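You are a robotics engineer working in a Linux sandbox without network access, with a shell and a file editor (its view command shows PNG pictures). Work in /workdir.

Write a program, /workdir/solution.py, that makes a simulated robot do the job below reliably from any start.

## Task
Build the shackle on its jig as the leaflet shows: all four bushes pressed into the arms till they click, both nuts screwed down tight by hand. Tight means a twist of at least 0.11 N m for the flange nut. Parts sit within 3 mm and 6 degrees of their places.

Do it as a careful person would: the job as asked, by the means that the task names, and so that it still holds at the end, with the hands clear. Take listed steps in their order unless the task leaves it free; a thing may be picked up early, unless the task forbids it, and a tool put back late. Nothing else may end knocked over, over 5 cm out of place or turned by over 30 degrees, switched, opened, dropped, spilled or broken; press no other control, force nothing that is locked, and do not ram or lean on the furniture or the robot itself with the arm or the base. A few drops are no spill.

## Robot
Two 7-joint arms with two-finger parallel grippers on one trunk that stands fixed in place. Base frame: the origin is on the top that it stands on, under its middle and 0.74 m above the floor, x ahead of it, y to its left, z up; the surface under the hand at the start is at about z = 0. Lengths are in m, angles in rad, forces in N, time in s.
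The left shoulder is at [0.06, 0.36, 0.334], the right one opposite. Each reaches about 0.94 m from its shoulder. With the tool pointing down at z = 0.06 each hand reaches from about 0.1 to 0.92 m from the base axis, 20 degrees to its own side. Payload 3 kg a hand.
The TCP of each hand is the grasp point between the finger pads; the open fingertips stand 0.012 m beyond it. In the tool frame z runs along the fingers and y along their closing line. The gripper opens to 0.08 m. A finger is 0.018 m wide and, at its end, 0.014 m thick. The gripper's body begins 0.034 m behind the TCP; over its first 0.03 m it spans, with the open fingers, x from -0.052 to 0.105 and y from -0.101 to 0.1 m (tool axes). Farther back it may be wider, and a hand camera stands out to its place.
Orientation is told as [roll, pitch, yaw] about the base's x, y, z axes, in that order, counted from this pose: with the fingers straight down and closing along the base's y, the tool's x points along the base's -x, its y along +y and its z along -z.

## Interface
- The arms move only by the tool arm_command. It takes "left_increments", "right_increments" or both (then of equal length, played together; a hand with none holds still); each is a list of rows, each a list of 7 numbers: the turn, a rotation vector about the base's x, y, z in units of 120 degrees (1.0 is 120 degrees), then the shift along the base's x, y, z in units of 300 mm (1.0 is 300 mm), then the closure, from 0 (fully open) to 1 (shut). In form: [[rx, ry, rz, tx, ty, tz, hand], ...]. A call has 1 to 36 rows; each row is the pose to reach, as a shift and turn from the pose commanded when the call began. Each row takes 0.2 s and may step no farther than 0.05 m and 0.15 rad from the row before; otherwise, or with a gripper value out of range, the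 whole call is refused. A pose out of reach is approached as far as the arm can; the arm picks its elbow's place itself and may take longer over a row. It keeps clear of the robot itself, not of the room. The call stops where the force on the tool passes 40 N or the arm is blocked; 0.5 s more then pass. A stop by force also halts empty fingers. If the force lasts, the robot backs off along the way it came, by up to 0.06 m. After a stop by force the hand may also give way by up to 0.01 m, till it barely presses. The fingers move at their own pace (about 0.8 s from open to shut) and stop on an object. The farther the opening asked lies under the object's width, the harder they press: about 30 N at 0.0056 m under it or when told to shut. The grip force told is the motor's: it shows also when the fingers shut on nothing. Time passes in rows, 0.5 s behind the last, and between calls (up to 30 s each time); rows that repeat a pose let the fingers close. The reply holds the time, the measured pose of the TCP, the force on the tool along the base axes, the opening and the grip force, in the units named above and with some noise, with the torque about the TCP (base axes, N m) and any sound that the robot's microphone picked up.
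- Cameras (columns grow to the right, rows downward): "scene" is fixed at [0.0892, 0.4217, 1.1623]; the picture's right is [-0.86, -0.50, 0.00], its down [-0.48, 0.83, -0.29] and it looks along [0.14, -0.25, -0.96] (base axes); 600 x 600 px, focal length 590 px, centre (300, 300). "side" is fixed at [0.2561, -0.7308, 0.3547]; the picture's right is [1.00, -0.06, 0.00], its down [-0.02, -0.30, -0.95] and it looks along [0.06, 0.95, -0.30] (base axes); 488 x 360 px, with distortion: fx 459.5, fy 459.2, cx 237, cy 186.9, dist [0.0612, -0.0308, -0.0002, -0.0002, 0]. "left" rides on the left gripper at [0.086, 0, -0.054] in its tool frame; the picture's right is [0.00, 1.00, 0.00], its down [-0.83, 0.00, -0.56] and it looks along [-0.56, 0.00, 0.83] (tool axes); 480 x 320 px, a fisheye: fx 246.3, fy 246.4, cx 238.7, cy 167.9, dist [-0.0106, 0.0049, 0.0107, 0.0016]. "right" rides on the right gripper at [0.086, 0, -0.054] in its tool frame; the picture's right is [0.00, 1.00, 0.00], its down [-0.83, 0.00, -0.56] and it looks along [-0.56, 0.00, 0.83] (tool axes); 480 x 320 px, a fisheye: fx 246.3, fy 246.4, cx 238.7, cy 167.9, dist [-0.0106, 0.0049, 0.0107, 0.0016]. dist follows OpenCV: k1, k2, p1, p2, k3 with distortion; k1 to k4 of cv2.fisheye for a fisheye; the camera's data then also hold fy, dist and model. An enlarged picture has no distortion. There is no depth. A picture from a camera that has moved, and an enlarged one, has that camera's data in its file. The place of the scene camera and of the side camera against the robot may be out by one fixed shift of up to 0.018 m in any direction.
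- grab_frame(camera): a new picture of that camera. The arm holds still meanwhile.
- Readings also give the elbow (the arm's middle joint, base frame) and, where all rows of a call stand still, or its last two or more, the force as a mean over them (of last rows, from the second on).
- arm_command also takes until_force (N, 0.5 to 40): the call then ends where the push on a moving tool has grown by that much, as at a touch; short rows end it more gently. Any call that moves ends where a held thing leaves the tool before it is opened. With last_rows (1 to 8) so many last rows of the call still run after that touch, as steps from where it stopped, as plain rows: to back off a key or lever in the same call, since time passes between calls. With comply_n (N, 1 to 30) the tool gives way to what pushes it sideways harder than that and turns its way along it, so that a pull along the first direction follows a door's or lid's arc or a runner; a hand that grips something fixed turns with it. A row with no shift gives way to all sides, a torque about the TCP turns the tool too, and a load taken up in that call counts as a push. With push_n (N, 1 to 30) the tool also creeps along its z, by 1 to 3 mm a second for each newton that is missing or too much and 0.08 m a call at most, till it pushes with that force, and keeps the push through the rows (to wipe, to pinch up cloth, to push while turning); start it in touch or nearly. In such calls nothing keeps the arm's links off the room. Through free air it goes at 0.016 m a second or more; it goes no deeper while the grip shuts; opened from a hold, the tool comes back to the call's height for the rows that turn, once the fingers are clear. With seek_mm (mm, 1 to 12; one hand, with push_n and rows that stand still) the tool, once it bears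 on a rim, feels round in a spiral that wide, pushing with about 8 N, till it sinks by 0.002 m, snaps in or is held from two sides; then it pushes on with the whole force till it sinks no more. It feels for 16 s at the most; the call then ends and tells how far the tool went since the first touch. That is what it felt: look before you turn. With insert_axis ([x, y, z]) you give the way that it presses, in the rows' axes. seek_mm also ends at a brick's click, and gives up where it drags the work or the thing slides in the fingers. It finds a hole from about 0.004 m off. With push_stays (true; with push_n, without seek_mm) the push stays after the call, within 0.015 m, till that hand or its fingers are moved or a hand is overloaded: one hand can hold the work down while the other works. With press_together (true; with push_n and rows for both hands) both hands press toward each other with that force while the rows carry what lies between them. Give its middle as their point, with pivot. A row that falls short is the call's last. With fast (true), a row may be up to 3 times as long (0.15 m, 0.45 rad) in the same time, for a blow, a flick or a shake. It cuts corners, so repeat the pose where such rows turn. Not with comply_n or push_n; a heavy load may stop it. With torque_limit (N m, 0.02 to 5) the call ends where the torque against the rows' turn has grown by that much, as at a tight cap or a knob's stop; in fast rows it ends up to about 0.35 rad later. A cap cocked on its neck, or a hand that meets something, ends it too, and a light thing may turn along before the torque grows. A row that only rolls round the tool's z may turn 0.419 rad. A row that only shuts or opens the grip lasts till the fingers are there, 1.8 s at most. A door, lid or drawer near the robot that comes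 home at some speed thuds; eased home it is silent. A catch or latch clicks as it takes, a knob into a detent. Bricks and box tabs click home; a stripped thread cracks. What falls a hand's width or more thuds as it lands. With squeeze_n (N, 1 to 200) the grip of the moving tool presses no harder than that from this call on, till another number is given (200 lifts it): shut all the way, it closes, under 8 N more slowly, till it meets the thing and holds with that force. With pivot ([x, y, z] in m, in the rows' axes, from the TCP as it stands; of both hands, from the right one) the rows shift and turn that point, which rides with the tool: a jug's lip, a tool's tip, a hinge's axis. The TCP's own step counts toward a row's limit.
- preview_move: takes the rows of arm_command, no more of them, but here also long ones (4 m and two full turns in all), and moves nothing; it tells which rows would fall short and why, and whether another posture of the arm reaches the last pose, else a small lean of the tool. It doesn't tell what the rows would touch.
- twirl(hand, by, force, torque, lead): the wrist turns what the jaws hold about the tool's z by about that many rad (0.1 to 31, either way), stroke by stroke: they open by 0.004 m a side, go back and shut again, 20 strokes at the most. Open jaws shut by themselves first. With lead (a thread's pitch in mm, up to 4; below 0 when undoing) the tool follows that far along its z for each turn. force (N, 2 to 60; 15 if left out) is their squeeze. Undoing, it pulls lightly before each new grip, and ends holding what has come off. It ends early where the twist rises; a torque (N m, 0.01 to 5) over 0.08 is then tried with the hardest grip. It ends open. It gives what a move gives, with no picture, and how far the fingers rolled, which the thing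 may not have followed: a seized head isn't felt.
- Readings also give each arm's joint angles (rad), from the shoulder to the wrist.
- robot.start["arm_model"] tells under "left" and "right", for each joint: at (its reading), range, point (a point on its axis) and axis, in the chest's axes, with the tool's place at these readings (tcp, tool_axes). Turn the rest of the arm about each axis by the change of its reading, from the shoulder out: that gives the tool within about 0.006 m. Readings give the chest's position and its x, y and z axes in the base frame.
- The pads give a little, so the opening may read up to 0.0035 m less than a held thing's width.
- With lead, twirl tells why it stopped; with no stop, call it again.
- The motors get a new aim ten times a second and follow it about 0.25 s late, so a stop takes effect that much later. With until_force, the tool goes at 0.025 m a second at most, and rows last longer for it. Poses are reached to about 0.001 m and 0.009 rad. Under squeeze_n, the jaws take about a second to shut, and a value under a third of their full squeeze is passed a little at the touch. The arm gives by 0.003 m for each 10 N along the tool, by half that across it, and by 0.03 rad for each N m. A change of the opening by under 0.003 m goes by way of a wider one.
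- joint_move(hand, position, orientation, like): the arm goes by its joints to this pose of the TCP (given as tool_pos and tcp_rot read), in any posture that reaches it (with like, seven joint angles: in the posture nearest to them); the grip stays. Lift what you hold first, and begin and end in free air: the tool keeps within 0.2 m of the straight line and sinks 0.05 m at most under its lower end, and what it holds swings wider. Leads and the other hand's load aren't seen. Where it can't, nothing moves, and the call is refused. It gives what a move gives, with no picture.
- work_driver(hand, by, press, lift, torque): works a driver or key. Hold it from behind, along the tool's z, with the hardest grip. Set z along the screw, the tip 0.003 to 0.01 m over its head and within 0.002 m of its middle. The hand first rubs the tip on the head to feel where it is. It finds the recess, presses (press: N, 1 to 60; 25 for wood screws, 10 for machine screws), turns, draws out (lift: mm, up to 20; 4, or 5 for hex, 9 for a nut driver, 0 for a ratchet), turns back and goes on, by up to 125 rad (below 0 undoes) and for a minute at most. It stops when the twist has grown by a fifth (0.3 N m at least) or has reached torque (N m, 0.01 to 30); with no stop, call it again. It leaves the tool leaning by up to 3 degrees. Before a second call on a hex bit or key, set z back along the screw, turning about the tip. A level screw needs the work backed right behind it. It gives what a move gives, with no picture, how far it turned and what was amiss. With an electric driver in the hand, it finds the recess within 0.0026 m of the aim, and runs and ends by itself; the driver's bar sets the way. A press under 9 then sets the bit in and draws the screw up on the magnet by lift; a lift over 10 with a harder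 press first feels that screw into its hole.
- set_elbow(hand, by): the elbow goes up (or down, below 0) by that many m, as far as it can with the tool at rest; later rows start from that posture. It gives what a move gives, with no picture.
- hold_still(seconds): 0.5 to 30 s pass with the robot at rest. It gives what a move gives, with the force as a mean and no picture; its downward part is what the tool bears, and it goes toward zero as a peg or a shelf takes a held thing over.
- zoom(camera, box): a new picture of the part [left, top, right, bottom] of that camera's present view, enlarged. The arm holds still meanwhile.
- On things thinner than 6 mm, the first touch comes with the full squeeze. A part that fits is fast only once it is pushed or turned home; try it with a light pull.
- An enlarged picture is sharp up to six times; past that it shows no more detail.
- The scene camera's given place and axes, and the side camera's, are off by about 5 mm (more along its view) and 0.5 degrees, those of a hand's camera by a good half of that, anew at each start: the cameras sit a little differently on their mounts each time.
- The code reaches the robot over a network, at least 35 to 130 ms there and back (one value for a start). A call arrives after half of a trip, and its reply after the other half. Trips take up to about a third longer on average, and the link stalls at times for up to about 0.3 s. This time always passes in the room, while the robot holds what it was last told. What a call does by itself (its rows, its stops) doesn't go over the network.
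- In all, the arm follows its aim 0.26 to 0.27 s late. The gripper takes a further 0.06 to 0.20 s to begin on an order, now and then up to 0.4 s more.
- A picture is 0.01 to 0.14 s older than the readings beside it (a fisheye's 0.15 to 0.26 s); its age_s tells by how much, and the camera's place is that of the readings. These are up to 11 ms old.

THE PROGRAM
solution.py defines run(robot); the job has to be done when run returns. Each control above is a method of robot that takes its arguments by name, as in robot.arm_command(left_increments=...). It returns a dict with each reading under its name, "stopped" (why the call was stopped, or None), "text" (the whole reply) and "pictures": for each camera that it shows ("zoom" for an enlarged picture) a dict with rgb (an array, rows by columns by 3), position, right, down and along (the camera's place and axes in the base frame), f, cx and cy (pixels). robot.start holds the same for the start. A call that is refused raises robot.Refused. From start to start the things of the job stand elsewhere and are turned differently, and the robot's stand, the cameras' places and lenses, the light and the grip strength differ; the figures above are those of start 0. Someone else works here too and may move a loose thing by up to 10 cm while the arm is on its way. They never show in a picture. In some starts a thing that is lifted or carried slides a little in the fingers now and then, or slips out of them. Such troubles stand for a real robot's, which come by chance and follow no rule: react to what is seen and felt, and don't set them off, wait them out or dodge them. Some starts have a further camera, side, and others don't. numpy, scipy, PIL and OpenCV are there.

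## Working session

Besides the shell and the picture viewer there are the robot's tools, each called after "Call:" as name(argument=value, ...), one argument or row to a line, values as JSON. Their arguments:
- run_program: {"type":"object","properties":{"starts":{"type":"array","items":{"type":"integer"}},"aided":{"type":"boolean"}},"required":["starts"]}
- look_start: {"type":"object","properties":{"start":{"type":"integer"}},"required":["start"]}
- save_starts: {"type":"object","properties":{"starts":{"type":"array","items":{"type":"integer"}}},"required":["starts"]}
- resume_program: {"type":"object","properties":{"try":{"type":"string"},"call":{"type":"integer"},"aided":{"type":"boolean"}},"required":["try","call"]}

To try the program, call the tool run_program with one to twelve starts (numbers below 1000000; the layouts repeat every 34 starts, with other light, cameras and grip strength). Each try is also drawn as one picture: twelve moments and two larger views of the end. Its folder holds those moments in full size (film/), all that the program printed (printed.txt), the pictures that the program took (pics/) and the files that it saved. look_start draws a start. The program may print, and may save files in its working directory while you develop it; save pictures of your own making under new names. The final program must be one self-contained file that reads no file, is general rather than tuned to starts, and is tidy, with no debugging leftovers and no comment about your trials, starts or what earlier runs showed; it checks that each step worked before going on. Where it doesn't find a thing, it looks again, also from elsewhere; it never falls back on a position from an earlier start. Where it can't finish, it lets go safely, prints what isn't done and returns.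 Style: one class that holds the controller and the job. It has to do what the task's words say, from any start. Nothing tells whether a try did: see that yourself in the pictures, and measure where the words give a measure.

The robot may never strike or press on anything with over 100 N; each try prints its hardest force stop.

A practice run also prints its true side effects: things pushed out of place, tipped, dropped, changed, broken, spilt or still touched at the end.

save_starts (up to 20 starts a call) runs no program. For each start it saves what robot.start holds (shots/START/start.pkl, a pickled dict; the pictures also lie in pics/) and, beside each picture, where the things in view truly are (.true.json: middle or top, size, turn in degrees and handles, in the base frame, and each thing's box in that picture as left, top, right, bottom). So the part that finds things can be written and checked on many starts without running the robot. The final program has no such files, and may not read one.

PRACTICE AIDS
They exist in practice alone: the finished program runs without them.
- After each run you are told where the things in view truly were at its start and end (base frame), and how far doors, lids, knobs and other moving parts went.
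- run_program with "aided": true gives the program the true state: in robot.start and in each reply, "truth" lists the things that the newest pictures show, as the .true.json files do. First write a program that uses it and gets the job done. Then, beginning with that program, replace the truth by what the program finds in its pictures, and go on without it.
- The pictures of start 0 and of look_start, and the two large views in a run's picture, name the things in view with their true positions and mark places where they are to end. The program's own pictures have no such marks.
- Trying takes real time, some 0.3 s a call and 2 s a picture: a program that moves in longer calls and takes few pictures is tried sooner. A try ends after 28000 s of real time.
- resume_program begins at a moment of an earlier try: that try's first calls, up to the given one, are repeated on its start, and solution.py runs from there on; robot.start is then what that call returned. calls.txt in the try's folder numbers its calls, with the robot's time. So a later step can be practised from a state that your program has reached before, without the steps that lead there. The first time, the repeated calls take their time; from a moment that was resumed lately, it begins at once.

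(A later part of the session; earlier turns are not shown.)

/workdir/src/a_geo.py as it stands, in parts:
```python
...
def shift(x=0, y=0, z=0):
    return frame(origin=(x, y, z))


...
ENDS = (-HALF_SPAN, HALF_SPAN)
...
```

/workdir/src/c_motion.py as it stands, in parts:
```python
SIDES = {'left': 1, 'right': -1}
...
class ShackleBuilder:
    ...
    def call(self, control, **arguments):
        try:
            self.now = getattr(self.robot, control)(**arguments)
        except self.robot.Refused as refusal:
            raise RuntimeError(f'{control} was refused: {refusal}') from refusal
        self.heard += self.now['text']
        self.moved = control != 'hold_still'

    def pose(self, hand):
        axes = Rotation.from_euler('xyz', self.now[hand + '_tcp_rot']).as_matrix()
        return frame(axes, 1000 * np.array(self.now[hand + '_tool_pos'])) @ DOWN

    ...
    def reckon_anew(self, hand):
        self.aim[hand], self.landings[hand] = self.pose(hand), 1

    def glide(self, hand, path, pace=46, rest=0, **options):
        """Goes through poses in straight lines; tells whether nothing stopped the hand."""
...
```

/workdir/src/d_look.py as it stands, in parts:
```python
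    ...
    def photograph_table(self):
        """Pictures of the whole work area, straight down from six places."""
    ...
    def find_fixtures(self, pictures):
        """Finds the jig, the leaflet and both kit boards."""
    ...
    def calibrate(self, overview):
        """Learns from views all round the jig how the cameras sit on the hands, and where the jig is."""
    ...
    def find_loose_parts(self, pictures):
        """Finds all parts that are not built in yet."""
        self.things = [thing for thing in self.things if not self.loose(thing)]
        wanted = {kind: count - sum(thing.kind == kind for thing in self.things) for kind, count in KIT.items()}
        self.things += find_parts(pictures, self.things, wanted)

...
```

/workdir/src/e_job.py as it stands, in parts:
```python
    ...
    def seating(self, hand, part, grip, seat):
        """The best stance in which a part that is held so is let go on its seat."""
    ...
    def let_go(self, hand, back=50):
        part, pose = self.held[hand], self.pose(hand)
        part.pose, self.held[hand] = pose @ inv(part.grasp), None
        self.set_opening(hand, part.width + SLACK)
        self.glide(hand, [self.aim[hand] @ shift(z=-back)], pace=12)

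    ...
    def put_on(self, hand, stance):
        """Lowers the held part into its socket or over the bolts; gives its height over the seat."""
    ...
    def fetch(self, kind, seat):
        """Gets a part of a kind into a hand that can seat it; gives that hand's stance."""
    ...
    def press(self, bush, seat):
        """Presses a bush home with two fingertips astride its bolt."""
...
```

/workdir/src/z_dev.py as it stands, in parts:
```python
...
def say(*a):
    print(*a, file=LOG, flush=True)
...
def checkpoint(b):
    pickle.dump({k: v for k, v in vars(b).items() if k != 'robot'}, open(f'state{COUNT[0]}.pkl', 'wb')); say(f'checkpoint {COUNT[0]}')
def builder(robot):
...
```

```bash
cd /workdir && cat src/d_look.py src/e_job.py
```

```text
    # ------------------------------------------------------------ pictures

    def look(self, hand, point, radius):
        """An enlarged picture of what lies that near to a point, from where the hand is."""
        if self.moved:
            self.call('hold_still', seconds=0.5)
        lens, pose = self.lens[hand], self.pose(hand)
        x, y, z = carry(inv(pose @ self.mount[hand]), point)
        aside = np.hypot(x, y) + 1e-9
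        scale = lens['f'] * np.arctan2(aside, z) / aside
        half = np.clip(1.08 * lens['f'] * np.arctan2(radius, norm((x, y, z))), 30, 158)
        u, v = np.clip((lens['cx'] + scale * x, lens['cy'] + scale * y), half, (480 - half, 320 - half))
        reply = self.robot.zoom(camera=hand, box=[int(u - half), int(v - half), int(u + half), int(v + half)])
        shot = reply['pictures']['zoom']
        picture = Record(rgb=shot['rgb'], f=shot['f'], centre=np.array((shot['cx'], shot['cy'])) - 0.5,
                         hand=hand, tool=pose, width=self.width(hand), camera=pose @ self.mount[hand])
        find_edges(picture)
        return picture

    def photograph_table(self):
        """Pictures of the whole work area, straight down from six places."""
        pictures = []
        for hand, side in SIDES.items():
            for y in side * np.array((100, 300, 500)):
                self.travel(hand, viewpoint((350, y, 0), 0, -CAMERA_TILT, 480))
                pictures += [self.look(hand, (350 + dx, y + dy, 0), 165) for dx, dy in product((-170, 120), (-150, 150))]
        return pictures

    def find_fixtures(self, pictures):
        """Finds the jig, the leaflet and both kit boards."""
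        maps = edge_maps(pictures)

        def places(kind, lying, degrees, count):
            return [pose for _, pose in scan(maps, kind, lying, [0], radians(degrees), count)]

        def fitted(kind, pose):
            views = showing(pictures, pose[:3, 3], 100)
            return refine(kind, pose, views, FLAT, (7, 5, 3, 2, 2), shift(*pose[:3, 3]))

        self.things = [fitted('jig', places('jig', np.eye(4), range(0, 360, 3), 1)[0]),
                       fitted('leaflet', places('leaflet', turn('z', -pi / 2) @ turn('x', 1.1), range(-25, 26), 1)[0])]
        first, *others = places('spacer board', np.eye(4), range(-45, 45, 2), 30)
        boards = [first] + [pose for pose in others if norm(pose[:3, 3] - first[:3, 3]) > 220][:1]
        self.things += max(([fitted(kind, pose) for kind, pose in zip(kinds, boards)]
                            for kinds in (PLATES[1:], PLATES[:0:-1])), key=lambda pair: sum(each.clear for each in pair))

    def calibrate(self, overview):
        """Learns from views all round the jig how the cameras sit on the hands, and where the jig is."""
        jig, pictures = self.things[0].pose, []
        for hand in reversed(SIDES):
            views = []
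            for yaw, along, reach in zip(radians((0, 90, 180, 270)), (-40, 40, 40, -40), (220, 300, 300, 220)):
                offers = [Record(pose=viewpoint(carry(jig, (along, 0, 15)), yaw + aside, pitch, reach), opening=OPEN,
                                 cost=abs(aside)) for aside, pitch in product((-0.35, 0, 0.35), (-0.2, 0, 0.25, 0.5))]
                views += islice(self.stances(hand, offers, self.obstacles(), 0), 1)
            for view in sorted(views, key=lambda view: view.angles[6]):
                self.travel(hand, view.pose)
                pictures += [self.look(hand, carry(jig, (x, 0, 15)), 58) for x in (-52, 52)]
        sockets = np.array([(x, 0, SOCKET_TOP, 1) for x in ENDS] * (len(pictures) // 2))
        seen = [inv(picture.camera) @ search('jig', jig, [picture], shifted(jig, 16, 1.3), 0.9) for picture in pictures]
        spread = np.r_[5, 5, 0.01, 1e-5, 1e-5, 0.02, (3, 3, 6, 0.005, 0.005, 0.005) * 2]
        pictures += showing(overview, jig[:3, 3], 0)

        def mounts(values):
            return {hand: MOUNT @ nudge(row) for hand, row in zip(SIDES, values[6:].reshape(2, 6))}

        def place(values):
            mount, pose = mounts(values), jig @ nudge(values[:6])
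            return [inv(picture.tool @ mount[picture.hand]) @ pose for picture in pictures]

        def misses(scaled):
            ours, theirs = (np.einsum('nij,nj->ni', poses[:len(seen)], sockets) for poses in (place(scaled * spread), seen))
            return np.r_[500 * (ours[:, :2] / ours[:, 2:3] - theirs[:, :2] / theirs[:, 2:3]).ravel(), scaled]

        rough = least_squares(misses, 0 * spread, loss='soft_l1').x * spread
        values = fit(SHAPES['jig'], pictures, place, spread, (3, 2.5, 2, 1.5, 1, 1, 0.7, 0.5, 0.5), rough)
        self.mount, self.jig = mounts(values), jig @ nudge(values[:6])
        for picture in pictures + overview:
            picture.camera = picture.tool @ self.mount[picture.hand]
            find_edges(picture)
        self.things = [refine(thing.kind, thing.pose, showing(overview, thing.pose[:3, 3], 100), FLAT, (7, 5, 3, 2, 2))
                       for thing in self.things]
        self.things[0].pose = self.jig
        if clearness('jig', self.jig, pictures) < 0.2:
            raise RuntimeError('the cameras do not make out the jig')

    def find_loose_parts(self, pictures):
        """Finds all parts that are not built in yet."""
        self.things = [thing for thing in self.things if not self.loose(thing)]
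        wanted = {kind: count - sum(thing.kind == kind for thing in self.things) for kind, count in KIT.items()}
        self.things += find_parts(pictures, self.things, wanted)

    def loose(self, thing):
        return thing.kind in KIT and not any(thing is each for each in self.built)

    def inspect(self, part, pictures):
        """Finds a loose part anew in close pictures: at first in each way that it may rest, then more exactly."""
        spot, others = carry(part.pose, middle(part.kind)), self.obstacles(part)[0]
        starts = [part.pose]
        if len(pictures) == 1 and part.kind in ('bush', 'nut'):
            starts.append(part.pose @ shift(*middle(part.kind)) @ turn('x', pi) @ shift(*-middle(part.kind)))
        offers = []
        for pose in starts:
            if len(pictures) == 1:
                pose = search(part.kind, pose, pictures, shifted(pose, 7, 0.7), 0.6)
            if part.kind == 'nut':
                pose = search(part.kind, pose, pictures, [pose @ turn('z', a) for a in radians(np.arange(-30, 30, 2))], 0.3)
            level = min(lean(pose), pi - lean(pose)) < 0.02 and part.kind != 'spacer'
            spread = (1, 1, 0.1, 0.002, 0.002, 0.05) if level else (1, 1, 1, 0.05, 0.05, 0.05)
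            offers.append(refine(part.kind, pose, pictures, spread, (2, 1.5, 1, 0.7, 0.5, 0.4)))
        best = max(offers, key=attrgetter('clear'))
        part.pose, part.clear = best.pose, best.clear
        if best.clear < 0.15:
            raise RuntimeError(f'the {part.kind} is not where it was seen')

    def check_grip(self, hand):
        """Looks how the held part sits in the fingers: at a bolt's head, at the nearer eye of a link."""
        part, pose = self.held[hand], self.pose(hand)
        seen, camera = pose @ inv(part.grasp), (pose @ self.mount[hand])[:3, 3]
        spots = {'bolt': [(0, 0, 8)], 'bush': [middle('bush')], 'nut': [middle('nut')]}.get(
            part.kind, [middle(part.kind) + (x, 0, 0) for x in ENDS])
        pictures = [self.look(hand, min(carry(seen, spots), key=lambda spot: norm(spot - camera)), 23)]
        if part.kind == 'bolt':
            seen = search('bolt', seen, pictures, [shift(*x * pose[:3, 0]) @ seen for x in np.arange(-3, 3.1, 0.25)], 0.3)
            spun = [search('bolt', seen @ turn('z', centre), pictures,
                           [seen @ turn('z', centre + angle) for angle in radians(range(-7, 8))], 0.15)
                    for centre in radians((-22, -7, 8, 23))]
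            seen = max(spun, key=lambda each: clearness('bolt', each, pictures))
        found = refine(part.kind, seen, pictures, (1, 0.15, 0.5, 0.004, 0.02, 0.004), (2, 1.5, 1, 0.7, 0.5, 0.4), pose)
        part.grasp, part.clear = inv(found.pose) @ pose, found.clear

    # ------------------------------------------------------------ planning

    def seating(self, hand, part, grip, seat):
        """The best stance in which a part that is held so is let go on its seat."""
        if seat is None or part.kind == 'nut' and (grip.grasp[2, 2] > -0.99 or grip.width > 20):
            return None
        offers = [Record(seat=seat @ side, height=height, pose=shift(z=height) @ seat @ side @ grip.grasp,
                         opening=grip.width + SLACK, cost=height / 100)
                  for side, height in product(symmetries(part.kind), (9, 26) if part.kind == 'bush' else (0,))]
        return self.best_stance([hand], offers, self.obstacles(part), 50)

    def staging(self, hand, part, grip, seat=None):
        """The best stance in which a part that is held so is set upright on a free spot."""
        things, points = self.obstacles(part)
        sides = [side for side in symmetries(part.kind) if (side @ grip.grasp)[2, 2] < -0.5]
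        if not sides:
            return None
        spots = np.array(list(product(range(200, 500, 30), range(-450, 460, 30))))
        room = cKDTree(points[:, :2]).query(spots)[0] - np.abs(SHAPES[part.kind].skin[:, 0]).max()
        reach = np.min([norm(spots - (60, y), axis=1) for y in (-360, 360)], 0)
        costs = (np.maximum(0, 70 - room) / 30 + np.maximum(0, 330 - reach) / 50
                 + np.maximum(0, 170 - norm(spots - self.jig[:2, 3], axis=1)) / 20
                 + norm(spots - part.pose[:2, 3], axis=1) / 1000 + 100 * (room < 10))
        rests = [(0, sides[0])]
        if part.kind in ('bush', 'nut'):
            tipped = nudge(np.r_[0, 0, 0, 0.3 * np.cross(grip.grasp[:3, 2], (0, 0, -1)) / max(0.7, norm(grip.grasp[:2, 2]))])
            rests.append((1.5, shift(z=-carry(tipped, SHAPES[part.kind].skin)[:, 2].min()) @ tipped))
        seats = [(costs[i] + cost, shift(*spots[i]) @ spin @ rest)
                 for i, spin, (cost, rest) in product(np.argsort(costs)[:4], spins(8), rests)]
        offers = [Record(seat=seat, pose=seat @ grip.grasp, opening=grip.width + SLACK, cost=cost) for cost, seat in seats]
        return self.best_stance([hand], offers, (things, points), 50)

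    def meeting(self, giver, part, grip, seat=None):
        """Where, and with which grip, the other hand takes over a part that is held so."""
        grasp, obstacles = grip.grasp, self.obstacles(part)
        giving = carry(grasp, np.vstack([HAND_SKIN, skin(fingers(grip.width), 5), skin(fingers(grip.width + SLACK), 5)]))
        choices = [each for each in grips(part.kind, np.eye(4))
                   if each.cost < 0.05 and HOLDS[part.kind][each.family[0]].pose[2, 2] < -0.999]
        for each in choices:
            local = carry(inv(each.grasp), giving)
            each.room = min(distance(HAND_BODY + fingers(each.width + slack), local + (0, 0, back)).min()
                            for slack, back in ((0, 0), (SLACK, 0), (SLACK, 15)))
        for taking in sorted((each for each in choices if each.room > 1.5), key=lambda each: -each.room)[:3]:
            across = grasp[:3, 2] - taking.grasp[:3, 2]
            aside = np.cross(across, grasp[:3, 1] + 0.1 * grasp[:3, 0])
            axes = np.c_[np.cross(across, aside), across, aside]
            facing = frame(axes / norm(axes, axis=0), grasp[:3, 3])
            poses = [shift(*point) @ turn('z', pi * (giver == 'left')) @ turn('y', angle) @ inv(facing)
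                     for point in ((420, 0, 280), (480, 0, 360)) for angle in radians(range(0, 360, 30))]
            costs = np.full((2, len(poses)), np.inf)
            for row, hand, held in zip(costs, (giver, OTHER[giver]), (grip, taking)):
                offers = [Record(index=i, pose=pose @ held.grasp, opening=OPEN, cost=0) for i, pose in enumerate(poses)]
                for stance in self.stances(hand, offers, obstacles, 80):
                    row[stance.index] = stance.cost
            if costs.sum(0).min() < np.inf:
                return Record(pose=poses[costs.sum(0).argmin()], grip=taking, cost=0)
        return None

    def plan_pick(self, part, seat, known):
        """The best stance for picking a part up so that it can be seated, else staged, else handed over."""
        obstacles, ways = self.obstacles(part), grips(part.kind, part.pose)
        poses = part.pose @ np.array([grip.grasp for grip in ways])

        def picks(hand):
            here = self.pose(hand)
            moves = (norm(poses[:, :3, 3] - 70 * poses[:, :3, 2] - here[:3, 3], axis=1)
                     + 70 * norm(poses[:, :3, :3] - here[:3, :3], axis=(1, 2)))
            offers = [Record(grip=grip, pose=pose, opening=grip.width + SLACK, cost=grip.cost + min(1, move / 200))
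                      for grip, pose, move in zip(ways, poses, moves) if pose[2, 2] < -0.45]
            return self.stances(hand, offers, obstacles)

        sequels = (self.seating, self.staging, self.meeting)
        for sequel, stream in zip(sequels, tee(merge(*map(picks, SIDES), key=COST), 3)):
            tries, best, least = set(), None, np.inf
            for pick in stream:
                key = sequel.__name__, pick.hand, pick.grip.family
                tries.add(key)
                if pick.cost > least - 1.3 or len(tries) > 30:
                    break
                if key not in known:
                    known[key] = sequel(pick.hand, part, pick.grip, seat)
                if known[key] and pick.cost + known[key].cost < least:
                    best, least = pick, pick.cost + known[key].cost
            if best:
                return best
        raise RuntimeError(f'no hand can get at the {part.kind}')

    # ------------------------------------------------------------ handling

    def feel(self, hand, goal, force, pace=1.2):
        """Goes slowly to a pose or to a touch; tells whether it got there untouched."""
        return self.glide(hand, [goal], pace=pace, until_force=force)

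    def close_on(self, hand, part, grip):
        """Shuts the fingers on a part, which they centre between them."""
        along, _, deep = (inv(part.pose @ grip.grasp) @ self.pose(hand))[:3, 3]
        self.set_opening(hand, 0)
        if not -4 < self.width(hand) - grip.width < 1.5:
            self.set_opening(hand, grip.width + SLACK)
            raise RuntimeError(f'the fingers did not get the {part.kind}')
        part.grasp, part.width, self.held[hand] = grip.grasp @ shift(along, 0, deep), grip.width, part

    def let_go(self, hand, back=50):
        part, pose = self.held[hand], self.pose(hand)
        part.pose, self.held[hand] = pose @ inv(part.grasp), None
        self.set_opening(hand, part.width + SLACK)
        self.glide(hand, [self.aim[hand] @ shift(z=-back)], pace=12)

    def pick(self, part, seat):
        """Picks a part up after looks from nearer and nearer; gives the hand that has it."""
        pictures, known, radius = [], {}, norm(SHAPES[part.kind].skin - middle(part.kind), axis=1).max()
        for back in (100, 40, 40, 40):
            pick = self.plan_pick(part, seat, known)
            hand, goal = pick.hand, pick.pose @ shift(z=-back)
            if len(pictures) > 1 and apart(self.pose(hand), goal) < 12:
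                break
            self.opening[hand] = pick.opening
            self.travel(hand, goal)
            pictures.append(self.look(hand, carry(part.pose, middle(part.kind)), radius + 10))
            self.inspect(part, pictures)
        self.settle(hand, pick.pose @ shift(z=-back))
        if not self.feel(hand, pick.pose, 6, 5):
            self.glide(hand, [goal])
            raise RuntimeError(f'the fingers met something on their way to the {part.kind}')
        self.close_on(hand, part, pick.grip)
        self.glide(hand, [shift(z=up) @ self.aim[hand] for up in (12, 45)], pace=12)
        return hand

    def hand_over(self, giver, meeting):
        taker, part, grip = OTHER[giver], self.held[giver], meeting.grip
        self.travel(giver, meeting.pose @ part.grasp @ shift(z=-80))
        self.opening[taker] = grip.width + SLACK
        self.travel(taker, meeting.pose @ grip.grasp @ shift(z=-80))
        self.glide(giver, [meeting.pose @ part.grasp])
        self.settle(giver, meeting.pose @ part.grasp)
        self.check_grip(giver)
        part.pose = self.pose(giver) @ inv(part.grasp)
        goal = part.pose @ grip.grasp
        self.glide(taker, [goal @ shift(z=-25)])
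        self.settle(taker, goal @ shift(z=-25))
        self.feel(taker, goal, 6, 3)
        self.set_opening(taker, 0)
        self.let_go(giver, 100)
        self.close_on(taker, part, grip)
        self.glide(taker, [self.aim[taker] @ shift(z=-60)])
        return taker

    def put_down(self, hand, stance):
        """Sets the held part down on a free spot."""
        part = self.held[hand]
        self.travel(hand, shift(z=25) @ stance.pose)
        self.check_grip(hand)
        self.settle(hand, shift(z=8) @ stance.seat @ part.grasp)
        self.feel(hand, shift(z=-4) @ stance.seat @ part.grasp, 3)
        self.let_go(hand)

    def put_on(self, hand, stance):
        """Lowers the held part into its socket or over the bolts; gives its height over the seat."""
        part, seat = self.held[hand], stance.seat
        entry = (SOCKET_TOP if part.kind == 'bolt' else PLATE + BOLT_LENGTH) - carry(seat, SHAPES[part.kind].skin)[:, 2].min()

        def over(height, x=0, y=0):
            goal, foot = shift(x, y, height) @ seat @ part.grasp, inv(part.grasp)[:3, 3]
            askew = (goal - self.pose(hand))[:3, :3] @ foot
            return shift(*askew * (part.kind == 'bolt' and norm(askew) < 1.5)) @ goal

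        def height():
            return (self.pose(hand) @ inv(part.grasp))[2, 3] - seat[2, 3]

        self.travel(hand, over(entry + 28))
        self.check_grip(hand)
        self.glide(hand, [over(entry + 12)], pace=15)
        self.glide(hand, [over(entry + 3)], pace=5)
        for x, y in PECKS:
            self.glide(hand, [over(entry + 2, x, y)], pace=3)
            self.feel(hand, over(entry - 7, x, y), 7, 1)
            say('peck', x, y, round(height() - entry, 1), (self.pose(hand) @ inv(part.grasp) - seat)[:2, 3], self.force(hand))
            if height() < entry - 2.5:
                break
        else:
            raise RuntimeError(f'the {part.kind} does not go on')
        if not self.now['stopped'] and self.feel(hand, over(min(entry - 7, stance.height + 4)), 7, 5):
            self.feel(hand, over(stance.height - 2 * (part.kind != 'bush')), 4)
        say('down', (self.pose(hand) @ inv(part.grasp) - seat)[:3, 3], self.force(hand))
        return height()

    def fetch(self, kind, seat):
        """Gets a part of a kind into a hand that can seat it; gives that hand's stance."""
        for _ in range(3):
            part = min((thing for thing in self.things if thing.kind == kind and self.loose(thing)),
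                       key=lambda thing: lean(thing.pose))
            hand = self.pick(part, seat)
            stance = self.seating(hand, part, part, seat)
            if not stance and not self.staging(hand, part, part):
                hand = self.hand_over(hand, self.meeting(hand, part, part, seat))
                stance = self.seating(hand, part, part, seat)
            if stance:
                return stance
            self.put_down(hand, self.staging(hand, part, part))
        raise RuntimeError(f'the {kind} cannot be brought to the jig')

    def press(self, bush, seat):
        """Presses a bush home with two fingertips astride its bolt."""
        top = seat @ shift(z=19.6)
        offers = [Record(pose=top @ spin @ turn('y', pitch) @ DOWN @ shift(PAD_HALF * np.sign(pitch), 0, -PAD_END - 1.5),
                         opening=15, cost=0) for spin, pitch in product(spins(12), radians((0, 48)))]
        things, points = self.obstacles(bush)
        stance = self.best_stance(SIDES, offers, (things, points), 50)
        hand, self.opening[stance.hand] = stance.hand, 15
        self.travel(hand, shift(z=90) @ stance.pose)
        self.feel(hand, shift(z=16) @ stance.pose, 5, 5)
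        self.heard = ''
        self.feel(hand, shift(z=-10) @ stance.pose, 32)
        self.glide(hand, [shift(z=90) @ stance.pose])


def run(robot):
    ShackleBuilder(robot).build()
```

```bash
cd /workdir && cat src/b_vision.py
```

```text
# ---------------------------------------------------------------- edges in pictures

RAY = np.r_[0.6:12:0.7, 12:110:2.4].astype('f4')


def project(picture, points):
    """The pixels of points given in the camera's frame."""
    return points[..., :2] / np.maximum(points[..., 2:], 1) * picture.f + picture.centre


def sample(image, pixels):
    grid = np.clip(pixels, -9, 9999).astype('f4').reshape(-1, pixels.shape[-2], 2)
    return cv2.remap(image, grid, None, cv2.INTER_LINEAR).reshape(pixels.shape[:-1] + image.shape[2:])


def find_edges(picture):
    """Gives a picture its edge field (normals at doubled angle) and its crests.

    Its mask is 0 where the fingers hide the view, 1 where a known thing explains it and 2 elsewhere.
    """
    image = cv2.GaussianBlur(np.log(picture.rgb.astype('f4') + 25), (0, 0), 1)
    across, down = (cv2.Sobel(image, cv2.CV_32F, *order) / 8 for order in ((1, 0), (0, 1)))
    field = np.dstack([(across * across - down * down).sum(2), 2 * (across * down).sum(2)])
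    strength = np.sqrt(norm(field, axis=2, keepdims=True))
    picture.faint = 0.006 + 2 * float(np.median(strength))
    picture.field = field / (strength + 1e-6)
    angle = np.arctan2(field[..., 1], field[..., 0]) / 2
    pixels, normals = np.indices(angle.shape, 'f4')[::-1].transpose(1, 2, 0), np.dstack([np.cos(angle), np.sin(angle)])
    strength = strength[..., 0]
    picture.crest = (strength >= sample(strength, pixels + normals)) & (strength > sample(strength, pixels - normals))
    picture.free = np.pad(np.full(np.subtract(field.shape[:2], 6), 2, 'u1'), 3)
    blank(picture, fingers(picture.width) + HAND_BODY[:1], picture.tool, 0)


def blank(picture, solids, pose, mark=1, filled=True):
    """Takes solids, or only their rims, out of what a picture is searched for."""
    placed, mask = inv(picture.camera) @ pose, np.full_like(picture.free, 2)
    for solid in solids:
        rims = [np.c_[corners(solid), [z] * solid.sides] if solid.sides else rim(solid, z, solid.a / 3)[:, :3]
                for z in (solid.low, solid.high)]
        rims = np.clip(project(picture, carry(placed, rims)), -9999, 9999).round().astype('i4')
        if filled:
            rims = [cv2.convexHull(np.vstack(rims))]
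            cv2.fillConvexPoly(mask, rims[0], mark)
        cv2.polylines(mask, list(rims), True, mark, 4 if filled else 2)
    picture.free = np.minimum(picture.free, mask)
    picture.field[mask < 2] = 0
    picture.sharp = None


def explain(pictures, thing):
    """Takes a known thing out of the pictures; of a plate only the rim, as parts may lie on it."""
    model, plates = SHAPES[thing.kind], int(thing.kind in PLATES)
    for picture in pictures:
        blank(picture, model.solids[:plates], thing.pose, filled=False)
        blank(picture, [*model.solids[plates:], *model.marks], thing.pose)


def ridges(picture, blur):
    """The crests of the edge field, strong and faint ones alike, each widened by that many pixels."""
    strength = np.hypot(picture.field[..., 0], picture.field[..., 1])
    field = picture.field * (picture.crest * strength / (strength * strength + picture.faint ** 2))[..., None]
    return cv2.GaussianBlur(field, (0, 0), blur) * np.float32(2.5 * blur)


def outline(model, picture, placed):
    """The model's edge points that a picture shows, with the model placed so in the camera's frame."""
    eye, edges = inv(placed)[:3, 3], [model.edges]
    for solid in model.solids:
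        if not solid.sides and not solid.hole:
            way = eye[:2] - (solid.x, solid.y)
            for side in (-1, 1):
                angle = np.arctan2(way[1], way[0]) + side * np.arccos(min(1, solid.a / (norm(way) + 1e-6)))
                spot = (solid.x + solid.a * np.cos(angle), solid.y + solid.a * np.sin(angle))
                edges.append(line((*spot, solid.low), (*spot, solid.high), model.step))
    edges = np.vstack(edges)
    edges = edges[sample(picture.free, project(picture, carry(placed, edges[:, :3]))) > 0]
    rays = eye - edges[:, :3]
    rays /= norm(rays, axis=1, keepdims=True)
    steep = np.abs((rays * edges[:, 3:]).sum(1)) < 0.93
    points, rays = edges[steep, None, :3].astype('f4'), rays[steep, None].astype('f4')
    return edges[steep][(distance(model.solids, points + RAY[:, None] * rays) > -0.3).all(1)]


def trace(picture, edges, placed):
    """Pixels and unit normals of edge points, for one pose in the camera's frame or a stack of them."""
    axes, origin = np.swapaxes(placed[..., :3, :3], -1, -2), placed[..., None, :3, 3]
    pixels = project(picture, edges[:, :3] @ axes + origin)
    along = project(picture, (edges[:, :3] + 0.1 * edges[:, 3:]) @ axes + origin) - pixels
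    return pixels, along[..., ::-1] * (-1, 1) / (norm(along, axis=-1, keepdims=True) + 1e-9)


def response(field, pixels, normals):
    """How strongly the field shows edges with these normals at these pixels."""
    found, u, v = sample(field, pixels), normals[..., 0], normals[..., 1]
    return found[..., 0] * (u * u - v * v) + found[..., 1] * 2 * u * v


def match(picture, pixels, normals, reach):
    """For each point, how far along its normal the likeliest edge lies, and how clear that edge is."""
    step = max(0.5, reach / 30)
    offsets = step * np.arange(-np.ceil(reach / step) - 1, np.ceil(reach / step) + 2)
    profile = np.maximum(0, response(picture.field, pixels[:, None] + offsets[:, None] * normals[:, None],
                                     normals[:, None]))
    before, here, after = profile[:, :-2], profile[:, 1:-1], profile[:, 2:]
    clear = here / (here + picture.faint) * ((here >= before) & (here > after)) * np.exp(-(offsets[1:-1] / reach) ** 2)
    best = np.arange(len(pixels)), clear.argmax(1)
    bend = np.minimum(before[best] - 2 * here[best] + after[best], -1e-9)
    return offsets[1:-1][best[1]] + step * np.clip((before[best] - after[best]) / (2 * bend), -0.5, 0.5), clear[best]


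def fit(model, pictures, place, spread, reaches, start=0):
    """Fits a model to the edges of pictures.

    place(values) gives the model's pose in each camera's frame; the values are expected to lie within
    spread of zero. Edges are sought within each of the reaches in turn. Returns the values.
    """
    spread = np.array(spread, float)
    values, unit = start + 0 * spread, np.eye(len(spread))
    for count, reach in enumerate(reaches):
        poses = place(values)
        varied = [place(values + 1e-3 * spread * row) for row in unit]
        if count % 3 == 0:
            outlines = [outline(model, picture, pose) for picture, pose in zip(pictures, poses)]
        rows = []
        for i, (picture, edges) in enumerate(zip(pictures, outlines)):
            if len(edges) > 5:
                wide = max(1.6, reach * picture.f / max(poses[i][2, 3], 50))
                pixels, normals = trace(picture, edges, poses[i])
                moved = np.array([project(picture, carry(each[i], edges[:, :3])) for each in varied]) - pixels
                offsets, clear = match(picture, pixels, normals, wide)
                rows.append(np.c_[offsets, clear, np.full(len(edges), wide), (moved * normals).sum(2).T * 1e3])
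        if not rows:
            break
        rows = np.vstack(rows)
        offsets, clear, wide, effect = rows[:, 0], rows[:, 1], rows[:, 2], rows[:, 3:]
        step = np.zeros(len(values))
        for tight in (1, 2, 3, 3):
            weight = clear / (1 + ((effect @ step - offsets) * tight / wide) ** 2) ** 2 / wide ** 2
            step = np.linalg.solve(effect.T @ (weight[:, None] * effect) + unit,
                                   effect.T @ (weight * offsets) - values / spread)
        values = values + step * spread
    return values


def clearness(kind, pose, pictures):
    """How clearly the pictures show a thing at a pose, from 0 to about 1: by its outline, a nut also by its brass."""
    total, count = 0, len(SHAPES[kind].edges) / 3
    for picture in pictures:
        placed = inv(picture.camera) @ pose
        edges = outline(SHAPES[kind], picture, placed)
        if len(edges) > 5:
            if picture.sharp is None:
                picture.sharp = ridges(picture, max(1.1, 0.35 * picture.f / max(placed[2, 3], 80)))
            pixels, normals = trace(picture, edges, placed)
            total += np.minimum(1, response(picture.sharp, pixels, normals)).sum()
            count += sample(picture.free, pixels).sum() / 2
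            if kind == 'nut':
                red, _, blue = sample(picture.rgb, pixels).T
                total += 0.3 * (blue < 0.45 * red).sum() - 0.08 * len(edges)
    return total / count


def refine(kind, pose, pictures, spread, reaches, pivot=None):
    """Fits a thing's pose, which may shift along and turn about the pivot's axes by about the spread."""
    pivot = shift(*carry(pose, middle(kind))) if pivot is None else pivot
    views, rest = [inv(picture.camera) @ pivot for picture in pictures], inv(pivot) @ pose

    def place(values):
        moved = nudge(values) @ rest
        return [view @ moved for view in views]

    pose = pivot @ nudge(fit(SHAPES[kind], pictures, place, spread, reaches)) @ rest
    return Record(kind=kind, pose=pose, clear=clearness(kind, pose, pictures))


def search(kind, pose, pictures, trials, blur):
    """The one among trial poses, all near that pose, whose outline the pictures bear out best."""
    scores = np.zeros(len(trials))
    for picture in pictures:
        view = inv(picture.camera)
        edges = outline(SHAPES[kind], picture, view @ pose)
        if len(edges) > 5:
            field = ridges(picture, max(0.7, blur * picture.f / (view @ pose)[2, 3]))
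            edges = edges[::1 + len(edges) // 150]
            scores += response(field, *trace(picture, edges, view @ np.array(trials))).mean(1)
    return trials[scores.argmax()]


def shifted(pose, reach, step):
    """The pose at all places of a level grid round it."""
    steps = np.arange(-reach, reach + step / 2, step)
    return [shift(x, y) @ pose for x, y in product(steps, steps)]


def showing(pictures, point, radius):
    """Those of the pictures that show something within that radius of a point."""
    def shows(picture):
        local = carry(inv(picture.camera), point)
        return local[2] > 0 and np.abs(project(picture, local) - 240).max() < 240 + radius * picture.f / local[2]
    return [picture for picture in pictures if shows(picture)]


# ---------------------------------------------------------------- searching the table

FLAT = (3, 3, 1e-3, 1e-5, 1e-5, 0.2)
LOOSE = (3, 3, 3, 0.1, 0.1, 0.2)
CELL, LEVEL, BORDER = 2, 4, 110
AREA = np.array(((20, -700), (620, 700)))


def edge_maps(pictures):
    """From pictures taken straight down: gives, for a level and one of 8 directions, a map of its edges."""
    size = (AREA[1] - AREA[0]) // CELL + 2 * BORDER
    sources, maps = [], {}
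    for picture in pictures:
        shrink = picture.camera[2, 3] / picture.f / CELL
        angle = 2 * np.arctan2(picture.camera[1, 0], picture.camera[0, 0])
        mixing = np.array(((np.cos(angle), np.sin(angle)), (np.sin(angle), -np.cos(angle))), 'f4')
        layers = np.dstack([ridges(picture, 0.7 / shrink) @ mixing, picture.free / np.float32(2)])
        sources.append((picture, shrink, cv2.resize(layers, None, fx=shrink, fy=shrink, interpolation=cv2.INTER_AREA)))

    def level_maps(level):
        total = np.zeros((*size, 3), 'f4')
        grid = np.array(((0, CELL, AREA[0, 0] - CELL * BORDER), (CELL, 0, AREA[0, 1] - CELL * BORDER),
                         (0, 0, level * LEVEL), (0, 0, 1)), float)
        for picture, shrink, layers in sources:
            u, v = (picture.centre + 0.5) * shrink - 0.5
            warp = np.array(((picture.f * shrink, 0, u), (0, picture.f * shrink, v), (0, 0, 1)))
            warp = warp @ inv(picture.camera)[:3] @ grid
            ends = np.array(list(product((0, len(layers)), (0, len(layers)), (1,)))) @ inv(warp).T
            ends = np.clip(ends[:, :2] / ends[:, 2:], 0, size[::-1]).astype(int)
            (left, top), (right, bottom) = ends.min(0), ends.max(0)
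            if left < right and top < bottom:
                total[top:bottom, left:right] += cv2.warpPerspective(
                    layers, warp @ ((1, 0, left), (0, 1, top), (0, 0, 1)), (right - left, bottom - top),
                    flags=cv2.INTER_LINEAR | cv2.WARP_INVERSE_MAP)
        u, v = (100 * total[..., i] / (total[..., 2] + 0.3) for i in (0, 1))
        return [np.clip(cv2.addWeighted(u, np.cos(a), v, np.sin(a), 0), -30, 90).astype('i1')
                for a in np.arange(8) * pi / 4]

    def get(level, direction):
        if level not in maps:
            maps[level] = level_maps(level)
        return maps[level][direction]

    return get


def top_edges(kind, rest):
    """The edges that a thing resting so shows from above, in the axes of its support."""
    overhead = Record(f=1, centre=np.array((2, 2)), free=np.ones((5, 5), 'u1'))
    edges = outline(SHAPES[kind], overhead, inv(shift(z=3000) @ DOWN) @ rest)
    edges = np.c_[carry(rest, edges[:, :3]), edges[:, 3:] @ rest[:3, :3].T]
    taken = np.unique(np.round(edges[:, :2] / SHAPES[kind].step), axis=0, return_inverse=True)[1].ravel()
    order = np.argsort(-edges[:, 2], kind='stable')
    edges = edges[np.sort(order[np.unique(taken[order], return_index=True)[1]])]
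    edges = edges[edges[:, 2] < 108]
    return edges[np.linspace(0, len(edges) - 1, min(len(edges), 90)).astype(int)]


def scan(maps, kind, rest, heights, yaws, count):
    """The likeliest poses, each with its score, of a thing that rests so on one of the heights."""
    size = (AREA[1] - AREA[0]) // CELL
    edges, poses = top_edges(kind, rest), []
    best, which = np.zeros(size, 'i2'), np.zeros(size, 'i2')
    for height, yaw in product(heights, yaws):
        pose = shift(z=height) @ turn('z', yaw)
        points = np.round(carry(pose, edges[:, :3]) / (CELL, CELL, LEVEL)).astype(int) + (BORDER, BORDER, 0)
        directions = np.round((np.arctan2(edges[:, 4], edges[:, 3]) + yaw + pi / 2) * 8 / pi).astype(int) % 8
        total = np.zeros(size, 'i2')
        for (i, j, level), direction in zip(points, directions):
            total += maps(level, direction)[i:i + size[0], j:j + size[1]]
        which[total > best] = len(poses)
        best = np.maximum(best, total)
        poses.append(pose @ rest)
    peaks = np.argwhere((best == cv2.dilate(best, np.ones((11, 11), 'u1'))) & (best > 0))
    peaks = peaks[np.argsort(-best[tuple(peaks.T)])[:count]]
    return [(best[i, j] / 100 / len(edges), shift(*(AREA[0] + CELL * np.array((i, j)))) @ poses[which[i, j]])
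            for i, j in peaks]


def resting(kind, axis='y', degrees=0):
    """The pose of a part that is tipped so far and lies on a level top, with its middle over the origin."""
    pose = turn(axis, radians(degrees)) @ shift(*-middle(kind))
    return shift(z=-carry(pose, SHAPES[kind].skin)[:, 2].min()) @ pose


def rest(kind, axis, degrees, heights, span, step, spread=FLAT):
    return Record(kind=kind, pose=resting(kind, axis, degrees), heights=heights, spread=spread,
                  yaws=radians(np.arange(0, span, step)))


KIT = {'bolt': 2, 'arm': 2, 'bush': 4, 'spacer': 1, 'nut': 2}
PLATES = ('jig', 'bolt board', 'spacer board')
TOPS = (0, PLATE)
LONG_PARTS = [rest('arm', 'y', 0, (0, PLATE, 20), 180, 3), rest('spacer', 'y', 0, TOPS, 180, 3, LOOSE),
              rest('spacer', 'y', 7, (0,), 360, 3, LOOSE)]
ROUND_PARTS = [rest('bolt', 'y', 0, TOPS, 60, 15), rest('bush', 'y', 0, TOPS, 1, 1), rest('bush', 'y', 180, TOPS, 1, 1),
               rest('nut', 'y', 0, TOPS, 60, 10), rest('nut', 'y', 180, TOPS, 60, 15)]
TIPPED_PARTS = ([rest('bolt', 'y', 95, TOPS, 360, 4, LOOSE), rest('arm', 'y', 7, TOPS, 360, 3, LOOSE),
                 rest('arm', 'x', 90, TOPS, 180, 3, LOOSE), rest('spacer', 'x', 90, TOPS, 180, 3, LOOSE)]
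                + [rest('bush', 'y', degrees, TOPS, 360, 15, LOOSE) for degrees in (35, 66, 90, 145)]
                + [rest('nut', 'y', degrees, TOPS, 360, 15, LOOSE) for degrees in (45, 105, 140)])


def lies_at_rest(kind, pose, things):
    """Whether a part touches the table or one of the things without reaching into any."""
    points = carry(pose, SHAPES[kind].skin)
    room = np.minimum(gaps(points, things), distance(ROBOT, points) + 12)
    return -4 < room.min() < 3.5 and (room < -1.5).mean() < 0.08


def find_parts(pictures, known, wanted):
    """Finds up to so many parts of each kind among the known things, the clearest first."""
    found, wanted = [], dict(wanted)
    for picture in pictures:
        blank(picture, ROBOT, np.eye(4))
    for thing in known:
        explain(pictures, thing)
    for rests, least in ((LONG_PARTS, 0.36), (ROUND_PARTS, 0.36), (LONG_PARTS + ROUND_PARTS + TIPPED_PARTS, 0.15)):
        maps, offers = edge_maps(pictures), []
        for way in (each for each in rests if wanted.get(each.kind)):
            poses = [pose for _, pose in scan(maps, way.kind, way.pose, way.heights, way.yaws, 24)
                     if lies_at_rest(way.kind, pose, known + found)]
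            for pose in poses[:wanted[way.kind] + 3]:
                views = showing(pictures, carry(pose, middle(way.kind)), 25)
                offers.append((refine(way.kind, pose, views, way.spread, (3, 2, 1.5, 1, 1)), views))
        for offer, views in sorted(offers, key=lambda pair: -pair[0].clear):
            if (offer.clear > least and wanted[offer.kind] and lies_at_rest(offer.kind, offer.pose, known + found)
                    and clearness(offer.kind, offer.pose, views) > 0.85 * offer.clear):
                wanted[offer.kind] -= 1
                found.append(offer)
                explain(pictures, offer)
    return found
```

```bash
cd /workdir && cat src/z_dev.py src/z_run.py; echo ------; cat z_run_main.py; echo -----; cat mk.sh; echo ----; cat dv.py; echo ---; cat sh.py; echo ---; cat p1.py; echo; cat tru.py; tail -c 1500 runs/018_start8/texts.txt
```

```text
import pickle, time, os, re, traceback
np.set_printoptions(precision=2, suppress=True, linewidth=200)
LOG = open('log.txt', 'w'); COUNT = [0]; SHOTS = []
def say(*a):
    print(*a, file=LOG, flush=True)
def ptxt(T):
    return f'{T[:3,3]} lean{np.degrees(lean(T)):.1f} yaw{np.degrees(np.arctan2(T[1,0],T[0,0])):.1f}'
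def dtxt(T):
    a, b = difference(np.eye(4), T); return f'{a} {np.degrees(b).round(1)}'
class Spy:
    def __init__(s, r): s.r = r; s.start = r.start; s.Refused = r.Refused; s.text = open('texts.txt', 'w')
    def __getattr__(s, name):
        def f(**k):
            out = getattr(s.r, name)(**k); COUNT[0] += 1
            if name != 'zoom':
                h = 'left' if 'left_increments' in k or k.get('hand') == 'left' else 'right'
                extra = ' ; '.join(l for l in out['text'].split('\n') if not re.match(r'(left_|right_|time|chest|\w+ joints allow)', l))
                opts = {a: (len(b) if 'incr' in a else b) for a, b in k.items()}
                print(COUNT[0], name, opts, out['time'], h, 1000 * np.array(out[h + '_tool_pos']), out[h + '_ft_force'], out[h + '_gripper_width'], extra, file=s.text, flush=True)
            if 'truth' in out: s.truth = out['truth']
            return out
        return f
B = ShackleBuilder
def wrap(name, after):
    old = getattr(B, name)
    def new(self, *a, **k):
        before = [x.pose.copy() for x in a if hasattr(x, 'pose')], {h: p.grasp.copy() for h, p in self.held.items() if p}
        t = time.process_time()
        out = None
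        try:
            out = old(self, *a, **k)
        finally:
            try: say(f'#{COUNT[0]} t{self.now["time"]:.0f} c{time.process_time()-t:.1f} {name}', after(self, out, before, *a))
            except Exception as e: say(f'#{COUNT[0]}', name, 'failed')
        return out
    setattr(B, name, new)
def keep(self, out, before, *a):
    d = {k: v for k, v in vars(out).items() if k in ('f', 'centre', 'hand', 'tool', 'width', 'camera')}
    d['png'] = cv2.imencode('.png', out.rgb)[1]; d['truth'] = getattr(self.robot, 'truth', None) if 'truth' in vars(self.robot) else None
    d['things'] = [dict(kind=t.kind, pose=self.pose(h) @ inv(t.grasp) if h else t.pose) for t in self.things for h in [next((h for h, p in self.held.items() if p is t), None)]]
    pickle.dump(d, open(f'pic{COUNT[0]}.pkl', 'wb'))
_look = B.look
def look(self, *a):
    out = _look(self, *a); keep(self, out, None); return out
B.look = look
wrap('inspect', lambda s, o, b, part, pics: f'{part.kind} {ptxt(part.pose)} d{carry(part.pose,middle(part.kind))-carry(b[0][0],middle(part.kind))} clear{part.clear:.2f}')
wrap('check_grip', lambda s, o, b, h: f'{dtxt(inv(s.held[h].grasp) @ b[1][h])} clear{s.held[h].clear:.2f}')
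wrap('plan_pick', lambda s, o, b, part, *a: f'{o.hand} w{o.grip.width} tilt{np.degrees(lean(o.pose@DOWN)):.0f} rel{np.degrees(lean(o.grip.grasp@DOWN)):.0f} cost{o.cost:.2f}')
wrap('close_on', lambda s, o, b, h, part, *a: f'{part.kind} {s.width(h):.1f}')
wrap('put_on', lambda s, o, b, h, st: f'{o} F{s.force(h)}')
wrap('put_down', lambda s, o, b, h, st: f'{st.seat[:2,3]}')
wrap('hand_over', lambda s, o, b, *a: '')
wrap('press', lambda s, o, b, *a: re.findall(r'.*(?:click|sound).*', s.heard))
wrap('calibrate', lambda s, o, b, *a: f'{ptxt(s.jig)} ' + ' '.join(dtxt(inv(MOUNT) @ m) for m in s.mount.values()))
wrap('find_loose_parts', lambda s, o, b, *a: ' '.join(f'{t.kind[:2]}{np.degrees(lean(t.pose)):.0f}:{t.clear:.2f}' for t in s.things))
def checkpoint(b):
    pickle.dump({k: v for k, v in vars(b).items() if k != 'robot'}, open(f'state{COUNT[0]}.pkl', 'wb')); say(f'checkpoint {COUNT[0]}')
def builder(robot):
    spy = Spy(robot)
    if os.path.exists('/workdir/resume.pkl'):
        b = B.__new__(B); vars(b).update(pickle.load(open('/workdir/resume.pkl', 'rb'))); b.robot = spy
        if not hasattr(b,'aim'): b.aim={h:b.pose(h) for h in SIDES}; b.landings={h:1 for h in SIDES}
        COUNT[0] = int(open('/workdir/resume.txt').read())
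        return b, True
    return B(spy), False
def run(robot):
    b, resumed = builder(robot); b.now=robot.start
    for h in SIDES: b.reckon_anew(h)
    h='right'
    for yaws,pitches in (((-60,-50,-70),(-.6,-.4,-.2)),((0,-15),(-.5,-.3,0,.2)),((-30,0,30),(.6,.5))):
        o=b.best_stance([h],[Record(pose=viewpoint((45,0,90),radians(y),p,r),opening=80,cost=p*2) for y in yaws for p in pitches for r in (260,320,380)],b.obstacles(),0)
        b.travel(h,o.pose); b.look(h,(45,0,90),110); say(COUNT[0])
------
def run(robot):
    b, resumed = builder(robot)
    try:
        if not resumed:
            for h in SIDES: b.glide(h,[shift(z=max(0,380-b.pose(h)[2,3]))@b.pose(h)])
            pics=b.photograph_table(); b.find_fixtures(pics); b.calibrate(pics); b.find_loose_parts(pics); del pics
            checkpoint(b)
        steps=[('bolt',x,12) for x in ENDS]+[('arm',0,22.6)]+[('bush',x,24.2) for x in ENDS]+[('spacer',0,43.8),('arm',0,65.8)]+[('bush',x,67.4) for x in ENDS]+[('nut',x,87) for x in ENDS]
        for kind,x,z in steps[len(b.built):]:
            seat=b.jig@shift(x,0,z)
            st=b.fetch(kind,seat); part=b.held[st.hand]; checkpoint(b)
            h=b.put_on(st.hand,st)
            if kind=='nut':
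                for i in range(4):
                    b.call('twirl',hand=st.hand,by=25,force=15,torque=0.18,lead=1.75); say(b.now['text'])
            b.let_go(st.hand); b.built.append(part)
            if kind=='bush': b.press(part,seat)
            elif kind!='nut' and h>3: say('not seated'); break
            part.pose=st.seat
            checkpoint(b)
    except Exception: say(traceback.format_exc())
    print(b.now['time'],round(time.process_time()))
-----
#!/bin/bash
cd /workdir; rm -f resume.pkl resume.txt
cat src/[a-e]_*.py src/z_dev.py src/z_run.py > solution.py
if [ -n "$1" ]; then cp runs/$1/state$2.pkl resume.pkl; echo $2 > resume.txt; fi
python -m pyflakes solution.py 2>/dev/null; python -m py_compile solution.py
----
import sys,pickle,time,glob,os
exec(''.join(open(f).read() for f in sorted(glob.glob('/workdir/src/[a-e]_*.py'))))
from tru import truth
np.set_printoptions(precision=2,suppress=True,linewidth=170)
def load(f):
    L=[Record(**p) for p in pickle.load(open(f,'rb'))]
    for p in L: find_edges(p)
    return L
def draw(p,things,S=480,crop=None):
    im=p.rgb[:,:,::-1].copy(); k=S/480
    im=cv2.resize(im,None,fx=k,fy=k,interpolation=cv2.INTER_CUBIC)
    for t in things:
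        T=inv(p.camera)@t.pose; E=outline(SHAPES[t.kind],p,T)
        for u,v in (project(p,carry(T,E[:,:3]))+.5)*k-.5:
            cv2.circle(im,(int(u*16),int(v*16)),12,(0,255,0) if t.kind!='nut' else (255,0,255),-1,cv2.LINE_AA,4)
    return im
def grid(ims,n,f='/workdir/v/a.png'):
    while len(ims)%n: ims.append(0*ims[0])
    cv2.imwrite(f,np.vstack([np.hstack(ims[i:i+n]) for i in range(0,len(ims),n)]))
def yaw(T): return np.degrees(np.arctan2(T[1,0],T[0,0]))
def pic(run,n):
    d=pickle.load(open(f'/workdir/runs/{run}/pic{n}.pkl','rb')); p=Record(**d); p.rgb=cv2.imdecode(p.png,1); find_edges(p); p.things=[Record(**t) for t in p.things]; return p
---
# sh.py run:n[r] ...  (r = raw, no overlay)
from dv import *
ims=[]; S=int(sys.argv[1]); cols=int(sys.argv[2])
for a in sys.argv[3:]:
    if ':' in a: run,a=a.split(':')
    p=pic(run,a.rstrip('r')); im=draw(p,[] if a[-1]=='r' else [t for t in p.things if t.kind in KIT or t.kind=='jig'],S); cv2.putText(im,a,(3,14),0,.5,(0,0,255)); ims.append(im)
grid(ims,cols)
---
# offline planning test with survey results
from t6 import *
def seats(J): return {'bolt':J@shift(55.6,0,12),'arm':J@shift(0,0,22.6),'bush':J@shift(55.6,0,24.2),'spacer':J@shift(0,0,43.8),'nut':J@shift(55.6,0,87)}
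for s in map(int,sys.argv[1:]):
    f=f'runs/011_start{s}/things.pkl'; b=ShackleBuilder(r)
    if not os.path.exists(f):
        L,J=setup(s); b.find_fixtures(L); b.things[0].pose=J; b.find_loose_parts(L); pickle.dump(b.things,open(f,'wb'))
    b.things=pickle.load(open(f,'rb')); J=b.jig=b.things[0].pose; out=[]
    for k in ('bolt','arm','bush','spacer','nut'):
        for p in sorted([t for t in b.things if t.kind==k],key=lambda t:lean(t.pose)):
            t0=time.time(); seat=seats(J)[k]
            try:
                o=b.plan_pick(p,seat,{}); a=(o.hand,p,o.grip); st=b.seating(*a,seat)
                m='D%.1f'%st.cost if st else 'S' if b.staging(*a) else 'H'
                out.append(f'{k[:2]}{np.degrees(lean(p.pose)):.0f}:{o.hand[0]}{np.degrees(lean(o.pose@DOWN)):.0f}/{o.cost:.1f}{m}({time.time()-t0:.0f})')
            except RuntimeError as e: out.append(f'{k}{np.degrees(lean(p.pose)):.0f}@{p.pose[:2,3].round()}:FAIL')
            b.things=[t for t in b.things if t is not p]
        if k=='bolt':
            for t in b.things[4:]:
                if norm(t.pose[:2,3]-J[:2,3])<100: t.pose=shift(150,0,0)@t.pose
            b.things+=[Record(kind='bolt',pose=J@shift(x,0,12)) for x in ENDS]
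    print(s,*out,flush=True)

import json,glob
def truth(s):
    T={}
    for k in (s%34,s%34+34):
      for f in glob.glob(f'/workdir/shots/{k}/pics/*.true.json'):
        for t in json.load(open(f))['things']:
            if not any(n==t['name'] and sum(abs(a-b) for a,b in zip(c,t['centre']))<.005 for n,c in T): T[(t['name'],tuple(t['centre']))]=t
    return list(T.values())
91 arm_command {'left_increments': 19} 121.3 left [259.3 659.8 381.9] [-1.0, 0.6, -0.1] 0.0798 
92 arm_command {'right_increments': 26} 128.5 right [ 449.5 -215.8  422.4] [-0.3, 0.3, -0.2] 0.08 
93 arm_command {'right_increments': 29} 133.9 right [127.4 108.2 359.9] [-0.4, -0.6, 0.0] 0.08 right hand out of reach, approached as far as the arm can: row 24 (row 24: the arm would meet the other arm; short by 0.014 m and 0.052 rad)
94 arm_command {'right_increments': 13} 134.9 right [127.7 108.2 360. ] [0.1, -0.5, 0.0] 0.08 right hand out of reach, approached as far as the arm can: row 1 (row 1: the arm would meet the other arm; short by 0.023 m and 0.105 rad)
```

View /workdir/start0/pics/000_scene.png

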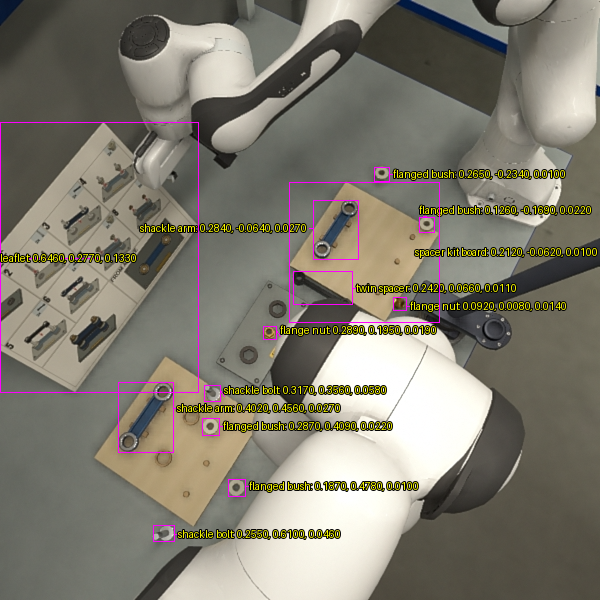

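```bash
cd /workdir && cat > src/z_run.py <<'EOF'
def run(robot):
    b, resumed = builder(robot)
    try:
        if not resumed:
            for h in SIDES: b.glide(h,[shift(z=max(0,380-b.pose(h)[2,3]))@b.pose(h)])
            pics=b.photograph_table(); b.find_fixtures(pics); b.calibrate(pics); b.find_loose_parts(pics); del pics
            checkpoint(b)
        steps=[('bolt',x,12) for x in ENDS]+[('arm',0,22.6)]+[('bush',x,24.2) for x in ENDS]+[('spacer',0,43.8),('arm',0,65.8)]+[('bush',x,67.4) for x in ENDS]+[('nut',x,87) for x in ENDS]
        for kind,x,z in steps[len(b.built):]:
            seat=b.jig@shift(x,0,z)
            hand=next((h for h,p in b.held.items() if p),None)
            st=b.seating(hand,b.held[hand],b.held[hand],seat) if hand else b.fetch(kind,seat)
            part=b.held[st.hand]; checkpoint(b)
            h=b.put_on(st.hand,st)
            if kind=='nut':
                for i in range(4):
                    b.call('twirl',hand=st.hand,by=25,force=15,torque=0.18,lead=1.75); say(b.now['text'][-400:])
                b.reckon_anew(st.hand)
            elif kind!='bush' and h>3: say('not seated'); break
            b.let_go(st.hand); b.built.append(part)
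            if kind=='bush': b.press(part,seat)
            part.pose=st.seat
            checkpoint(b)
    except Exception: say(traceback.format_exc())
    print(b.now['time'],round(time.process_time()))
EOF
cp src/z_run.py z_run_main.py; ./mk.sh 012_start8 90
```

```text
(no output)
```

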